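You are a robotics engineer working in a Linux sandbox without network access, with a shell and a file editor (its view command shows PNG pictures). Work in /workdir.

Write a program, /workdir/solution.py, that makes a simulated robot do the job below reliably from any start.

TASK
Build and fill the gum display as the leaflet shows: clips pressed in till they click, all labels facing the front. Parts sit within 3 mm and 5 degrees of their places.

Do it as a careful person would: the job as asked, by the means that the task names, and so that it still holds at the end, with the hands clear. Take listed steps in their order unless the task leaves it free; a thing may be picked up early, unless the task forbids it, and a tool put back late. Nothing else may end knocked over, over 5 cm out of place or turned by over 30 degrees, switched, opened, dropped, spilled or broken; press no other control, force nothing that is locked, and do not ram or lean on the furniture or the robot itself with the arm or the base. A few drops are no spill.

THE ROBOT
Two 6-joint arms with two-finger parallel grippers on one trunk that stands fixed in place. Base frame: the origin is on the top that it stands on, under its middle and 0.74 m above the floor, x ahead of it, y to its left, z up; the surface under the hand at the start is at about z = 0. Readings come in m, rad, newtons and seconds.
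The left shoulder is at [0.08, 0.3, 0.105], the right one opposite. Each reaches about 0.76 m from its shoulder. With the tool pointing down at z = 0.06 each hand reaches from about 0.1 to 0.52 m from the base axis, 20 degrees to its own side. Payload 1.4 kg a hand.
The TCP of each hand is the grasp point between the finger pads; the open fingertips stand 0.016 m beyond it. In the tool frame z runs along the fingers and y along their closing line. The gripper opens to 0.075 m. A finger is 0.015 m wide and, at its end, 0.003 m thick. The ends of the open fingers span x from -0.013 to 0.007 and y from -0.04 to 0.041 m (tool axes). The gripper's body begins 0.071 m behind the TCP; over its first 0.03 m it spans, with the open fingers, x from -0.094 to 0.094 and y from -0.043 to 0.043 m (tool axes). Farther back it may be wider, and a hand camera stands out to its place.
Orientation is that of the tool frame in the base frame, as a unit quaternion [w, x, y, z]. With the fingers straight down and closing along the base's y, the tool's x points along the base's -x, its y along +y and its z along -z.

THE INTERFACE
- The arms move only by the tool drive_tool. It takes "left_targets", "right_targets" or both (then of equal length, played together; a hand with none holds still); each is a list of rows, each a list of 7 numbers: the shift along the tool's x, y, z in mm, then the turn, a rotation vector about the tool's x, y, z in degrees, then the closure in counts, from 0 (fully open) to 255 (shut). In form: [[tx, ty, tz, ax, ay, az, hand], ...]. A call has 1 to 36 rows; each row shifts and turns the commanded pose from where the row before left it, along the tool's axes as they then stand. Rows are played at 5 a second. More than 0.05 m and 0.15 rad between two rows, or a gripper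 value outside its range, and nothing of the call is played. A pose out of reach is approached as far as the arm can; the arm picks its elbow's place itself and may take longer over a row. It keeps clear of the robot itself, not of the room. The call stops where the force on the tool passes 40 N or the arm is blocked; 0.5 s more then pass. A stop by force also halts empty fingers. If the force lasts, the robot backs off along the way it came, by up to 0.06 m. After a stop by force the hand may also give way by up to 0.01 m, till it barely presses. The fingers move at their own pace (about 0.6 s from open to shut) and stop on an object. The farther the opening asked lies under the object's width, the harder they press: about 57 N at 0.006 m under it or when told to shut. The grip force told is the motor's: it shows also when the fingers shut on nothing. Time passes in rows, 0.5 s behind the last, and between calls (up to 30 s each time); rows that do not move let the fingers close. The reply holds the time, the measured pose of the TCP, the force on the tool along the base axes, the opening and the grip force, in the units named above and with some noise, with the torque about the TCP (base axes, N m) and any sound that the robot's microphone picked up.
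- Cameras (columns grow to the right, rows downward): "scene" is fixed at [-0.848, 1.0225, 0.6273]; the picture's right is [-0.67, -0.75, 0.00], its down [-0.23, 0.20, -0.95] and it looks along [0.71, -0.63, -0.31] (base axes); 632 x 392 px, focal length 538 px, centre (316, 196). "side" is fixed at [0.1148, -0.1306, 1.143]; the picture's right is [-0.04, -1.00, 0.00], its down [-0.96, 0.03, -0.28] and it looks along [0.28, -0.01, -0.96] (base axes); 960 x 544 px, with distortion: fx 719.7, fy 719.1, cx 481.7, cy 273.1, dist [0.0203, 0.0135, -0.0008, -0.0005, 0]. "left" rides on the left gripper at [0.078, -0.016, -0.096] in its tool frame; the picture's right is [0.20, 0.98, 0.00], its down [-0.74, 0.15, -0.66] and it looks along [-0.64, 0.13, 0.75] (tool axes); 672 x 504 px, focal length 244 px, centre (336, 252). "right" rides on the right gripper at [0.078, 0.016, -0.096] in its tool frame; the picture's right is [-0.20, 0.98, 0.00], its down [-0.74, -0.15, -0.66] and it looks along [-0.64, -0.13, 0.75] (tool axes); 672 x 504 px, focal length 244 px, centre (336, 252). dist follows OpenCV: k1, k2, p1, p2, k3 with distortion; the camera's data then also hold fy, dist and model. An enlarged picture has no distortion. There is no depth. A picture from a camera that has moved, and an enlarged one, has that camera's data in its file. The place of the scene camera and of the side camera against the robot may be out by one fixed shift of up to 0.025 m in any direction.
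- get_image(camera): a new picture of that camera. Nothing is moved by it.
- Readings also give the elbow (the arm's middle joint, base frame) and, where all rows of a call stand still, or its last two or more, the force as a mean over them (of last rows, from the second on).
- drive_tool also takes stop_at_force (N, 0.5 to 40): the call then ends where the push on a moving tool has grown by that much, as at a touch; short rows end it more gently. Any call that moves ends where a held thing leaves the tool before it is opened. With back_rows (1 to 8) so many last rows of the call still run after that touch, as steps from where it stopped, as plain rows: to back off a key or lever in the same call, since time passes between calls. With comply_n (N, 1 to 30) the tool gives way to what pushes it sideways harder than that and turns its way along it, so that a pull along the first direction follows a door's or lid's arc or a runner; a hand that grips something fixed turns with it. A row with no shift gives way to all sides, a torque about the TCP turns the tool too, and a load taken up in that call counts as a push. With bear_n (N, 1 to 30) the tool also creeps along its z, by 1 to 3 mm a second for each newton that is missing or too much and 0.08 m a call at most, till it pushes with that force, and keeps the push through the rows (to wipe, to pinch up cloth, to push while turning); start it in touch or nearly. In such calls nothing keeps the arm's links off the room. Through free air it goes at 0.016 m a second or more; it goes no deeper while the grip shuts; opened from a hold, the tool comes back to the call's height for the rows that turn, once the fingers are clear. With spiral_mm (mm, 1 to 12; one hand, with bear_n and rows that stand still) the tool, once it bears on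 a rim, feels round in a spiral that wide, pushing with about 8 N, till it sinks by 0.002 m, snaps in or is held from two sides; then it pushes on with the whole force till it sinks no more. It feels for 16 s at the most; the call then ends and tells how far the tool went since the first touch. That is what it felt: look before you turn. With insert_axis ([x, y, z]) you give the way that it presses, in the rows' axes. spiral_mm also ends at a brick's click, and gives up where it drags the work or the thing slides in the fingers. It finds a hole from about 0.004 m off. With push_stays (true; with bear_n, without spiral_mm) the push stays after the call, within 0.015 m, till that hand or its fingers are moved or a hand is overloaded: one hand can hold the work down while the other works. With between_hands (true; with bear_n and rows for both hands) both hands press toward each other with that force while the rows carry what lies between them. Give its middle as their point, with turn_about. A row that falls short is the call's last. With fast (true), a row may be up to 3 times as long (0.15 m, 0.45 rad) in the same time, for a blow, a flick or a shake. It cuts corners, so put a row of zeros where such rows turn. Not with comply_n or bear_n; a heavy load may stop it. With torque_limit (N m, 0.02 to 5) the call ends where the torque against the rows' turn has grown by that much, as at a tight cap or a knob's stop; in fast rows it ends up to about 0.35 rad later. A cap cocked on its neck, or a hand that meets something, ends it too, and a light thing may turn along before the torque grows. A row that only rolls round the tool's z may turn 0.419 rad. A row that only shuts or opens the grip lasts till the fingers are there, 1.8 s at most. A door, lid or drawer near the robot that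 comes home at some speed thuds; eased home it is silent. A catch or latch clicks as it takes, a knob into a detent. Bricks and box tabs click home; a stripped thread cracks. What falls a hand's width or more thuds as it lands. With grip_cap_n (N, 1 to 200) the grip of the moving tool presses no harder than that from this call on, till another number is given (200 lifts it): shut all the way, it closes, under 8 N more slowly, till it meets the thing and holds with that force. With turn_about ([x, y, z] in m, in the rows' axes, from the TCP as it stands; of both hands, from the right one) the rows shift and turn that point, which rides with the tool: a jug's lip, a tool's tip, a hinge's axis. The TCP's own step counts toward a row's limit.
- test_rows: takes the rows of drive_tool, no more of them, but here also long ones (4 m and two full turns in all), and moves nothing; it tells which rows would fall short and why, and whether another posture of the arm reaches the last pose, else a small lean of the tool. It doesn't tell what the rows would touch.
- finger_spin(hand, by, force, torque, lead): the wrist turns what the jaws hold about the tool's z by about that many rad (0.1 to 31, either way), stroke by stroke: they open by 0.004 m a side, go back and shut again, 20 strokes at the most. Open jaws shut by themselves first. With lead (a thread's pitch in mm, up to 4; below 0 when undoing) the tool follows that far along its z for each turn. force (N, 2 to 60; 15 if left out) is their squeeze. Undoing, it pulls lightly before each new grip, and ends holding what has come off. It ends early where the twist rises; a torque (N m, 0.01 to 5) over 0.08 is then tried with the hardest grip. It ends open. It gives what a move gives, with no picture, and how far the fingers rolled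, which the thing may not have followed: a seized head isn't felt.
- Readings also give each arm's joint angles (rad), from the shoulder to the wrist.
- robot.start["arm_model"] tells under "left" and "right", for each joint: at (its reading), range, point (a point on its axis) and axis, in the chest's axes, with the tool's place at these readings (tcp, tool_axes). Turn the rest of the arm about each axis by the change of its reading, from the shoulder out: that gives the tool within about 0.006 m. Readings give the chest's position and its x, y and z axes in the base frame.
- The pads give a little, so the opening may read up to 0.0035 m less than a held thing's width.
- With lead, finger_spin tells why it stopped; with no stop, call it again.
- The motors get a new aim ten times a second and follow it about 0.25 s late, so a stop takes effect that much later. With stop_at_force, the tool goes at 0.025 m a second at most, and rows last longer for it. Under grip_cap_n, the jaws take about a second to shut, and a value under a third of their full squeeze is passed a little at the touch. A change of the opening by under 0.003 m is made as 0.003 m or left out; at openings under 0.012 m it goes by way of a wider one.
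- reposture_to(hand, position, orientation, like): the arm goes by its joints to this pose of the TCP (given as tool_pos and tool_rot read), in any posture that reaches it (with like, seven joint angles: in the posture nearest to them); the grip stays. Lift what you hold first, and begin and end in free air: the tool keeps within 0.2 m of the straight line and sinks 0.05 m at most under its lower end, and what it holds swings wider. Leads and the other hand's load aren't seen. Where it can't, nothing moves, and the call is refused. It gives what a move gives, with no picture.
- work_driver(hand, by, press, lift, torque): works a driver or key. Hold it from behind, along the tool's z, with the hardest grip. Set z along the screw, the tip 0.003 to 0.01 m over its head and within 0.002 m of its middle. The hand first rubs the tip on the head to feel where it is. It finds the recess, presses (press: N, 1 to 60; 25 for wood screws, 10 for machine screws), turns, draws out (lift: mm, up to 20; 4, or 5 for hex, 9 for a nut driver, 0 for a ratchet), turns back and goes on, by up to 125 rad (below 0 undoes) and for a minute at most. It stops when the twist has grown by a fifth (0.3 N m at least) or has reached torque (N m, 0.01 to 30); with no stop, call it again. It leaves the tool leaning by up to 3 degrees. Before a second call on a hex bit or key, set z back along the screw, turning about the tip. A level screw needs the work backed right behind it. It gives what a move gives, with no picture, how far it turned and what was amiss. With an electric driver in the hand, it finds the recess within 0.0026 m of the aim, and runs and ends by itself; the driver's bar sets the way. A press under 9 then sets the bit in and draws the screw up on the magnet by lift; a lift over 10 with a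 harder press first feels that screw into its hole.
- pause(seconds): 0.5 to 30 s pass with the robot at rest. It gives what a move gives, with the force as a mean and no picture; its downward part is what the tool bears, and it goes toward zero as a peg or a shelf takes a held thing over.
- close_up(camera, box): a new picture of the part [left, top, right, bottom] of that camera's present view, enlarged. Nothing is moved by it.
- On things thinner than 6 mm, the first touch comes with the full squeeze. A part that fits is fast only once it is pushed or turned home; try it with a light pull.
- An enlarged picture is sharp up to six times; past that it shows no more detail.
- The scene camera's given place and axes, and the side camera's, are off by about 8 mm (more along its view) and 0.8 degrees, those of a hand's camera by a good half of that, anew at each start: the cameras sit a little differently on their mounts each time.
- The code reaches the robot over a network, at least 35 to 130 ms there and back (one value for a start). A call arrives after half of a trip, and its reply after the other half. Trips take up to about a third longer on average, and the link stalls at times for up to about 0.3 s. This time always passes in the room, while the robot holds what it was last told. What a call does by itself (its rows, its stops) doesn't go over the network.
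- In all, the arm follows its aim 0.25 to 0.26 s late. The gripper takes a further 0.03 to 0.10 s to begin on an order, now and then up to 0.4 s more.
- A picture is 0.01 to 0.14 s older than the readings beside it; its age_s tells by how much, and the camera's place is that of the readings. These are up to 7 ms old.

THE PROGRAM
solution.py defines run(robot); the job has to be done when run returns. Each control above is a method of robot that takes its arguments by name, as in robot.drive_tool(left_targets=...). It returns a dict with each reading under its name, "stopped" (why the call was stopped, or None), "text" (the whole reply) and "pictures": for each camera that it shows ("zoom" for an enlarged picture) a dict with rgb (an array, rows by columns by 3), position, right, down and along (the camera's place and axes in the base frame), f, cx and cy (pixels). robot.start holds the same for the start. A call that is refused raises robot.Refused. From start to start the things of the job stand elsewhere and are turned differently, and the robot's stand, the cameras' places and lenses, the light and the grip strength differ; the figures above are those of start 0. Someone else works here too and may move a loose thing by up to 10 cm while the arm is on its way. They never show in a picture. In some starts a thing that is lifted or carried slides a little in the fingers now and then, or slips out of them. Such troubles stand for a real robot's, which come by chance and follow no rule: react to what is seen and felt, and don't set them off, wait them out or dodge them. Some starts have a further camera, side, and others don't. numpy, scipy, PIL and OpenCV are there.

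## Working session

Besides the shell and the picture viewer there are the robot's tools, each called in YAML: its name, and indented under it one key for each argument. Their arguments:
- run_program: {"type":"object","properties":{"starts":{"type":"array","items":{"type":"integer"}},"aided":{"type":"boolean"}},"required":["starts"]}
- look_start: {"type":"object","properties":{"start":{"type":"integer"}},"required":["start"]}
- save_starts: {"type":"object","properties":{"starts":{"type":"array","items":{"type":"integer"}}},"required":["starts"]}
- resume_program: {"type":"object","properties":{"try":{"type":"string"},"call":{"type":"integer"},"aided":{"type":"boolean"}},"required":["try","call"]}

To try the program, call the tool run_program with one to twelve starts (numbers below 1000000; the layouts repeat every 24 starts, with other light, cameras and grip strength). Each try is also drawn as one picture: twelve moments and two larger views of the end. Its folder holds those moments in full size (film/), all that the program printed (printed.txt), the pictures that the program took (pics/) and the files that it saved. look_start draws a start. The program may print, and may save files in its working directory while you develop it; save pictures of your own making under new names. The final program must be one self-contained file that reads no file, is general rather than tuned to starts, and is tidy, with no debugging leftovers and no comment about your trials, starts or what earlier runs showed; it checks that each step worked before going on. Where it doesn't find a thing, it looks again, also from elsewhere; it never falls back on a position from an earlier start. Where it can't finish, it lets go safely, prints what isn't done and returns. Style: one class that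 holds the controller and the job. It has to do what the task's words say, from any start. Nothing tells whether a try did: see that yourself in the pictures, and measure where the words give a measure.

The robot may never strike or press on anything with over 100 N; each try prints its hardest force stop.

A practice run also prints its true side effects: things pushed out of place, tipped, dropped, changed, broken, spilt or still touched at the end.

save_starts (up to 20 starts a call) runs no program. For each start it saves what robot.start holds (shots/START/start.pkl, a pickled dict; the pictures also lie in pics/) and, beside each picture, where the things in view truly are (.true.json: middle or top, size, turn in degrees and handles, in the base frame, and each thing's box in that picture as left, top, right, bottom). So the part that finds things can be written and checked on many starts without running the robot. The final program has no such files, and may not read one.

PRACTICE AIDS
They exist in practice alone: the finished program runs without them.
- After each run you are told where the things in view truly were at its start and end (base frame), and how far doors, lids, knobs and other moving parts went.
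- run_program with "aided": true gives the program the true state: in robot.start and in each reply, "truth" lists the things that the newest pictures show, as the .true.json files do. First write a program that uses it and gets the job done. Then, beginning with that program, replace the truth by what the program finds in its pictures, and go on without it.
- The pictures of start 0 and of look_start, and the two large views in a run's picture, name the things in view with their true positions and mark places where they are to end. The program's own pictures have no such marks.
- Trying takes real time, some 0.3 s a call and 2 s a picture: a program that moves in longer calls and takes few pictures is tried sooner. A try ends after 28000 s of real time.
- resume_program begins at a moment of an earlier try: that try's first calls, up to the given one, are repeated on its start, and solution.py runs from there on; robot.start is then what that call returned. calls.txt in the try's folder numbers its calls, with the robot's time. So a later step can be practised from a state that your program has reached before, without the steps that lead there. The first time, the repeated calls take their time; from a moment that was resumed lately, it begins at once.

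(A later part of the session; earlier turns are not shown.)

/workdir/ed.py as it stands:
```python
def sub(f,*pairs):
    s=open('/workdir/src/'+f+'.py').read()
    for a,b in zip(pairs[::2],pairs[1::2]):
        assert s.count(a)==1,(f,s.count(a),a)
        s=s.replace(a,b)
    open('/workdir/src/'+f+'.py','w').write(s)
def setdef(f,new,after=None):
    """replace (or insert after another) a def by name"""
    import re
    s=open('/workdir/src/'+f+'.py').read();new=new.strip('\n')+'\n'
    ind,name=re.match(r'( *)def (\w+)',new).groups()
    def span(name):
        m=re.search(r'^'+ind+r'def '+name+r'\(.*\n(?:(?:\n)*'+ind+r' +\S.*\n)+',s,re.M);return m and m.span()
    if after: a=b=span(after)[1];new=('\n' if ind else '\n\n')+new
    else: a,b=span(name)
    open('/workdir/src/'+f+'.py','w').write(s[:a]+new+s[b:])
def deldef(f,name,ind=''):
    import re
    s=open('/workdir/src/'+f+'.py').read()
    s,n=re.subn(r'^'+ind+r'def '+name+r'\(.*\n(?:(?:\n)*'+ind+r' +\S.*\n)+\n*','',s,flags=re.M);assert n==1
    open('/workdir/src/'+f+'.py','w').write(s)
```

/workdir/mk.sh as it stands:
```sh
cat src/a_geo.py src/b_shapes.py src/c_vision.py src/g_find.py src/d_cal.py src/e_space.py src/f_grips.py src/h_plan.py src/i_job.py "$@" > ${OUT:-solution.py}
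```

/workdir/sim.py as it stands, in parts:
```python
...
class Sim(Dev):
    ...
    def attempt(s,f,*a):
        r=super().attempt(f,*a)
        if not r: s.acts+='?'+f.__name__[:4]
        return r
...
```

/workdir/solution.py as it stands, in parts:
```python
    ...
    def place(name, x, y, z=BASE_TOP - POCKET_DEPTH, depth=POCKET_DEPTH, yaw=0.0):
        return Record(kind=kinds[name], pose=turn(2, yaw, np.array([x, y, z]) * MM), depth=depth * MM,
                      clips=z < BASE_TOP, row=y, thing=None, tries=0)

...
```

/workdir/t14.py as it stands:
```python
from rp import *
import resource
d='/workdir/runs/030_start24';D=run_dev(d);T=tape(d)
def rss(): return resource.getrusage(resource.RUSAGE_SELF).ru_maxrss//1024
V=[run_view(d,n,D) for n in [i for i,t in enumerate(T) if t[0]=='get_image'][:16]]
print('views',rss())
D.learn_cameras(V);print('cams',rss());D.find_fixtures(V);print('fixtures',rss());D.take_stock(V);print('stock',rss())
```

```bash
cd /workdir && sed -n 500,720p src/i_job.py
```

```text
                break
        if best > 0.2:
            thing.pose = found

    def glance(self, arm, thing):
        """Follows a part and its neighbours on the table in a wide picture; tells whether it was still in place."""
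        view, centre = self.look(arm), centre_of(thing)
        for each in sorted(filter(self.on_table, self.loose()), key=lambda each: each is thing):
            if norm(centre_of(each) - centre) < 0.2:
                self.follow(each, [view])
        return norm(centre_of(thing) - centre) < 0.03

    def inspect(self, arm, thing):
        """Takes a close look at a loose part; from elsewhere again if it does not show."""
        kind, before, views, prior = thing.kind, [], [], spread([4, 4, 2], [1, 1, 4])
        self.make_way(arm)
        for count in range(4):
            self.go_and_see(arm, thing, before)
            if not self.glance(arm, thing) and not count:
                continue
            view = self.look(arm, centre_of(thing) + (corners_of(thing) - centre_of(thing)) * (1.6 if views else 1))
            views.append(view)
            self.cover([view], thing, self.over_base(thing) and self.base)
            guesses = likeliest(*match(kind, [view], centre_of(thing)), 5) if self.on_table(thing) else [thing.pose] * 4
            fit, lie = self.fit(view, thing, prior, guesses), spread([20, 20, 1.2], [1, 1, 20])
            if fit.quality < GOOD_FIT + 0.1 and len(views) > 1:
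                other = self.fit_tumbled(views, thing)
                if other.quality > max(fit.quality, GOOD_FIT) + 0.1:
                    fit, lie = other, spread(10, 10)
            if fit.quality > GOOD_FIT and kind.name.endswith(("sign", "ticket")):
                ahead = print_ahead(Record(kind=kind, pose=fit.pose), view)
                if ahead < -0.1:
                    fit = self.fit(view, thing, prior, [fit.pose @ turn(2, np.pi)] * 3)
                elif ahead < 0.1 and (kind.name != "sign" or self.on_table(thing)):
                    continue
            if fit.quality > GOOD_FIT + 0.07 * (len(views) == 1):
                thing.pose = weighed(fit, lie, kind.shape.centre).pose
                return
        self.lost, self.last_seen = self.lost + [thing], centre_of(thing)
        raise RuntimeError(f"the {kind.name} is not where it was")

    def check(self, arm, place, lenience, in_view=False):
        """Looks whether a pot or the sign sits in its place, from elsewhere again while that is in doubt.

        A part that is not well within what the task allows counts as loose again.
        """
        thing, before, seen = place.thing, [], False
        limit = min(0.45 + 0.05 * place.tries + lenience, 0.95)
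        play = spread([2.5, 2.5, 0.3], [0.4, 0.4, 5])
        if place.depth:
            play = carried(spread(0.5, [2, 0.5, 0.5]), thing.kind.shape.centre - place.depth / 2 * Z)
        known = Record(pose=inv(self.base.pose) @ thing.pose, covariance=play)
        for count in range(3):
            if count or not in_view:
                self.make_way(arm)
                self.go_and_see(arm, thing, before)
            found = self.measure(arm, thing, spread(2.5, [1, 1, 2 if place.depth else 5]))
            if found:
                known, seen = blend(known, self.against_base(arm, thing, found), thing.kind.shape.centre), True
                thing.pose = self.base.pose @ known.pose
                doubt = np.sqrt(np.diag(known.covariance) / np.diag(spread(3, 5))).max()
                if self.misfit(thing, place) + 2 * doubt < limit + 0.3:
                    break
        if not seen or self.misfit(thing, place) > limit:
            place.thing = None

    def check_base(self):
        """Looks whether the base has been moved, and follows it."""
        arm, before = self.arms[OTHER[self.holder().hand]] if self.holder() else self.nearer_arm(self.base), []
        self.make_way(arm)
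        for _ in range(3):
            self.go_and_see(arm, self.base, before)
            view = self.look(arm)
            for steps in (np.zeros((3, 6)), self.rng.normal(0, [0.05, 0.05, 0, 0, 0, 0.2], (60, 6))):
                fit = self.fit(view, self.base, spread([12, 12, 2], [0.5, 0.5, 4]), nudge(self.base.pose, steps))
                if fit.quality > GOOD_FIT + 0.15:
                    return self.move_base(fit.pose, 1)
        raise RuntimeError("the base is not in sight")

    # ------------------------------------------------------------ planning

    def grip_costs(self, arm, grips, thing, T, place=None):
        """What it costs to take or leave a part at pose T with each grip; infinite where that cannot be done."""
        holds = stacked(grips, "pose")
        tools, backs = T @ holds, T @ holds @ stacked(grips, "back")
        lift = shift(self.base.pose[:3, :3] @ ENTRY if place else thing.kind.lift - 0.018 * Z)
        costs = reach_costs(arm, tools, backs, lift @ tools)
        for width in np.unique(stacked(grips, "width")[np.isfinite(costs)]):
            chosen = np.isfinite(costs) & (stacked(grips, "width") == width)
            q = np.linspace(*inverse(arm.root, np.array([tools[chosen], backs[chosen]])), 3).reshape(-1, 6)
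            opening = width + (RELEASE_PLAY if place else GRIP_PLAY)
            whole, others = self.space(arm, opening, [thing]), self.space(arm, opening, [thing, self.base])
            whole.floor, others.floor = apply(T, thing.kind.shape.corners)[:, 2].min(), -0.015
            free = np.where(room(whole, q) > 0.001, room(others, q), 0)
            costs[chosen] += crowding(free.reshape(3, -1).min(0))
        if place:
            costs += 25 * max(norm((T - arm.root)[:2, 3]) - 0.42, 0)
        elif arm.failures:
            alike = [norm(gap(tools, failure) * np.repeat([1, 0.1], 3)) < 0.015 for failure in arm.failures]
            costs[np.sum(alike, 0) > 1] = np.inf
        chosen = np.isfinite(costs)
        aim, back = read_joints(arm.errors, inverse(arm.root, np.array([tools[chosen], backs[chosen]])))
        if place and place.clips:
            lean = PRESS_FORCES[-1] * lean_per_newton(arm.root, aim, inv(holds[chosen])[:, :3, 3])
            aim = aim + lean
            costs[chosen] += 3 * norm(lean[:, 3:]) + 20 * (0.03 - slack(aim)).clip(0)
        hand = tool_balls(RELEASE_PLAY if place else stacked(grips, "width").max() + GRIP_PLAY)
        free = clearance(apply(forward(arm_root(arm.hand), np.array([aim, back])), hand[:, :3]), hand[:, 3], FIXTURES)
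        costs[chosen] += 300 * ((0.016 if place else 0.024) - free.min(0)).clip(0)
        return np.where(stacked(grips, "seats") | (not place), costs, np.inf)

    def room_for(self, thing, poses):
        obstacles = FIXTURES + obstacles_of(self.other_things(thing))
        return clearance(apply(poses, thing.kind.points[::3]), 0, obstacles, enough=0.08)

    def table_room(self, thing, poses):
        """The room round a part that is set down at these poses, also to the table's ends."""
        return np.minimum(self.room_for(thing, poses), 0.5 - abs(poses[:, 1, 3] - self.base.pose[1, 3]))

    def free_stations(self, thing):
        """The costs of the grips at the stations on the table, where there is room for the part."""
        stations = thing.kind.stations
        return stations.table_costs + np.float32(2 * crowding(self.table_room(thing, stations.table) - 0.02))[:, None]

    def meeting(self, thing, costs, *hands):
        """The best station in the air at which two (arm, grip) can both hold a part, or None."""
        air = thing.kind.stations.air
        costs = costs + 8 * (0.2 - norm(air[:, :2, 3] - self.base.pose[:2, 3])).clip(0)
        for T in air[np.argsort(costs)[:min(40, np.isfinite(costs).sum())]]:
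            ways = [inverse(arm.root, T @ grip.pose @ shift(np.outer([0, 0.6, 1.3], grip.back[:3, 3])))
                    for arm, grip in hands]
            fine = all(slack(read_joints(arm.errors, q)).min() > 0.03 for (arm, _), q in zip(hands, ways))
            for (arm, grip), q, (other, its_grip), its_q in zip(hands, ways, hands[::-1], ways[::-1]):
                space = self.space(arm, grip.width + GRIP_PLAY, [thing], apply(inv(grip.pose), thing.kind.points))
                fine = fine and room(space, q).min() > ROOM
                space.tool, space.obstacles = tool_balls(grip.width + GRIP_PLAY), []
                space.other = arm_balls(other.root, its_q[0], tool_balls(its_grip.width))
                fine = fine and room(space, q).min() > 0.003
                space.tool = HAND_BALLS
                fine = fine and room(space, q).min() > 0.012
            if fine:
                return T
        return None

    def plan(self, thing, place):
        """The first step of the cheapest way to bring a part to its place, or None if there is no way.

        A step names the arm and its grip, and where the part goes: into its place, to the taker or onto the table.
        """
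        def costs_at(*where):
            return np.concatenate([self.grip_costs(arm, [grip for each, grip in hands if each is arm], thing, *where)
                                   for arm in arms])

        kind, arms = thing.kind, list(self.arms.values())
        hands = [(arm, grip) for arm in arms for grip in kind.grips]
        holder = self.holder()
        if holder:
            held = next(k for k, (arm, grip) in enumerate(hands) if arm is holder and grip is holder.grip.pattern)
            hands[held] = holder, holder.grip
            start = np.where(np.arange(len(hands)) == held, 0, np.inf)
        else:
            start = costs_at(thing.pose)
        goals = place.pose @ kind.twins
        finish = np.array([costs_at(self.base.pose @ goal, place) for goal in goals])
        if holder:
            finish[:, held] += 2 * holder.grip.faults
        holding = np.array([grip.cost for _, grip in hands])
        table, pairs = self.free_stations(thing), kind.stations.pair_costs.copy()
        for _ in range(150):
            chain, cost = cheapest_chain(start, finish.min(0), holding, table, pairs)
            if not np.isfinite(cost):
                break
            steps = []
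            for (this, station), (then, _) in zip(chain, chain[1:]):
                if station is None:
                    T = self.meeting(thing, kind.stations.air_costs[:, [this, then]].sum(1), hands[this], hands[then])
                    steps.append(Record(action="pass", pose=T, taker=hands[then]) if T is not None else None)
                    if T is None:
                        pairs[this, then] = np.inf
                else:
                    T = kind.stations.table[station]
                    costs = costs_at(T)
                    dearer = (costs > table[station] + 1)[[this, then]].any()
                    table[station] = np.maximum(table[station], costs)
                    steps.append(None if dearer else Record(action="rest", pose=T, station=station))
            steps.append(Record(action="seat", pose=goals[finish[:, chain[-1][0]].argmin()]))
            if all(steps):
                steps[0].arm, steps[0].grip = hands[chain[0][0]]
                steps[0].cost = cost
                return steps[0]
        return None

    def improvise(self, thing):
        """A step that takes a part with a skewed grip, where none of the usual ones reaches it, or None."""
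        best, step = np.inf, None
        for arm, count in product(self.arms.values(), range(16)):
            tools, costs, patterns = skewed(thing, self.rng)
            within = np.flatnonzero(np.isfinite(reach_costs(arm, tools)))[:300 * (1 + count)]
            chosen = within[np.argsort(costs[within])[:300]]
            if len(chosen):
                grips = [Record(**{**vars(patterns[k]), "pose": inv(thing.pose) @ tools[k]}) for k in chosen]
                costs = costs[chosen] + self.grip_costs(arm, grips, thing, thing.pose)
                if costs.min() < best:
                    best, step = costs.min(), Record(action="lift", arm=arm, grip=grips[costs.argmin()])
        return step

    def first_step(self, thing, place):
        """A step that takes up a part and that the robot's guard of its own body lets pass, or None."""
        for _ in range(15):
            step = thing.kind is place.kind and self.plan(thing, place) or self.improvise(thing)
            if not step:
                break
            arm, T = step.arm, thing.pose @ step.grip.pose
            self.set_opening(arm, step.grip.width + GRIP_PLAY)
            way = np.linspace(arm.aim, self.posture(arm, shift(-0.003 * Z) @ T), 9)[1:]
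            verdict = self.robot.test_rows(**self.rows(arm, way))["text"]
            if "robot's body" not in verdict or "no clear posture" not in verdict:
                return step
            arm.failures += [T, T]
        return None
```

```bash
cd /workdir && sh mk.sh && diff solution.py old/sol_031.py; cat endck.py; cat cl.py; tail -3 ends.txt
```

```text
504c504
<         "pale": lambda: np.maximum(colour_map(view, "white"), colour_map(view, "pale teal")) / 255,
---
>         "pale": lambda: np.maximum(rules["white"](), rules["pale teal"]()),
import numpy as np
G={'b':[(0,0,19)],'h':[(0,92,101)],'d':[(x,10,29.3) for x in(-99,-33,33,99)],'r':[(0,-62,22.3)],'p':[(x,59,38.3) for x in(-66,0,66)],'t':[(-66,-90,24.8)]}
for k,x in zip('msl',(-66,0,66)): G[k]=[(x,y,51.8) for y in(19.75,-30.75)]
def R(a): a=np.radians(a);return np.array([[np.cos(a),-np.sin(a),0],[np.sin(a),np.cos(a),0],[0,0,1]])
for line in open('ends.txt'):
    s,rest=line.split(' ',1);T=[(x.split()[0],np.array(x.split()[1:],float)) for x in rest.split(';')]
    def offs(a,c): return [min(((v[:3]-c)@R(a)-g for g in G[k]),key=np.linalg.norm) for k,v in T]
    fixed=np.array([k in 'bdrpt' for k,_ in T]);c=T[0][1][:3]*[1,1,0]
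    a=min(T[0][1][3]+np.linspace(-.5,.5,21),key=lambda a:np.var(np.array(offs(a,c))[fixed],0).sum())
    c=c+(R(a)@np.array(offs(a,c))[fixed].mean(0)*[1,1,0]).clip(-.5,.5);O=np.array(offs(a,c));n=np.linalg.norm(O,axis=1)
    yaw=np.array([(v[3]-a+90)%(180 if k in 'msldr' else 360)-90 for k,v in T])
    print(s,'clips %.1f'%n[fixed].max(),'sign %.1f'%n[7],'pots',' '.join('%.1f,%.1f'%tuple(o[:2]) for o in O[1:7]),'max %.1f'%n[1:7].max(),'turn %.1f'%abs(yaw).max())
import sys,re
for d in sys.argv[1:]:
    try: L=[l.split() for l in open(d+'/calls.txt')]
    except OSError: continue
    s=''.join({'drive_tool':'d','get_image':'g','close_up':'c','reposture_to':'r','test_rows':'T','pause':'p'}[l[3]] for l in L)
    print(d[-2:],'picks',len(re.findall('T(dT)*',s)),'tests',s.count('T'),'surveys at',[m.start() for m in re.finditer('(d+g){8}',s)][::2],'sign releases',s.count('p')//2,'gaps',[len(x) for x in re.split('T(?:dT)*',s)])
69 b 433 -206 19 -75;m 388 -151 52 104;m 436 -137 52 -75;s 405 -214 52 -76;s 453 -200 52 105;l 470 -264 52 105;l 421 -277 52 -75;h 522 -182 101 -75;d 452 -235 29 105;d 418 -107 29 -75;d 468 -299 29 105;d 435 -171 29 105;r 374 -222 22 -75;p 474 -127 38 -76;t 330 -165 25 -75;p 507 -254 38 -75
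70 b 419 -208 19 -84;m 382 -146 52 96;m 432 -141 52 -83;s 389 -211 52 -84;s 439 -206 52 -84;l 397 -277 52 -84;l 446 -272 52 97;h 510 -199 101 -84;d 425 -175 29 96;d 432 -240 29 96;d 418 -109 29 96;d 439 -306 29 96;r 357 -215 22 96;p 470 -136 38 -84;t 322 -153 25 -84;p 477 -202 38 -84
71 b 421 -222 19 -84;m 433 -154 52 96;m 384 -161 52 96;s 392 -226 52 -84;s 441 -220 52 -83;l 449 -286 52 -84;l 398 -291 52 97;h 512 -213 101 -84;d 427 -188 29 96;d 442 -320 29 97;d 420 -123 29 97;d 435 -254 29 96;r 359 -229 22 96;p 480 -216 38 -84;t 324 -167 25 -84;p 472 -150 38 -84
```

```bash
cd /workdir && python - <<'E'
from ed import sub
sub('i_job','''            if not self.attempt(self.advance, place):
                any(''','''            if not self.attempt(self.advance, place):
                print(f"The {place.kind.name} needs another go: {self.trouble}.")
                any(''')
E
sh mk.sh && diff solution.py old/sol_031.py; awk 'length>120' solution.py | wc -l; time python sim.py 5 | tail -5; python t14.py | tail -3; free -m; df -h /workdir | tail -1; ps aux --sort=-rss | head -5
```

```text
504c504
<         "pale": lambda: np.maximum(colour_map(view, "white"), colour_map(view, "pale teal")) / 255,
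---
>         "pale": lambda: np.maximum(rules["white"](), rules["pale teal"]()),
2313d2312
<                 print(f"The {place.kind.name} needs another go: {self.trouble}.")
0
5 802s cpu 31 OK .  di:LR di:LR di:LR di:LR pu:LR pu:LR pu:LR ra:L_ ra:R.hh ti:RL_ ti:R ti:RL_ ti:R ti:R_ ti:LR po:R po:R po:R po:R po:R po:R si:RL.hh
cams 176
fixtures 194
stock 210
               total        used        free      shared  buff/cache   available
Mem:            3984         447        3195          13         617        3537
Swap:              0           0           0
/dev/vda        252G   18G   64G  22% /
USER       PID %CPU %MEM    VSZ   RSS TTY      STAT START   TIME COMMAND
root         1  1.0  0.3  67744 15136 ?        S<Ll Jan03   7:00 /process_api --firecracker-init --addr 0.0.0.0:2024 --max-ws-buffer-size 32768 --block-local-connections --log-vsock-port 5002 --control-vsock-port 5001 --listen-vsock-port 2024 --tcp-readiness-only --auth-required
agent    24713  0.0  0.1   7112  4220 ?        R    07:50   0:00 ps aux --sort=-rss
agent      621  0.0  0.0   6272  3764 ?        Ss   Jan03   0:01 bash /dev/fd/3
real	0m31.425s
user	0m30.636s
sys	0m0.772s
```

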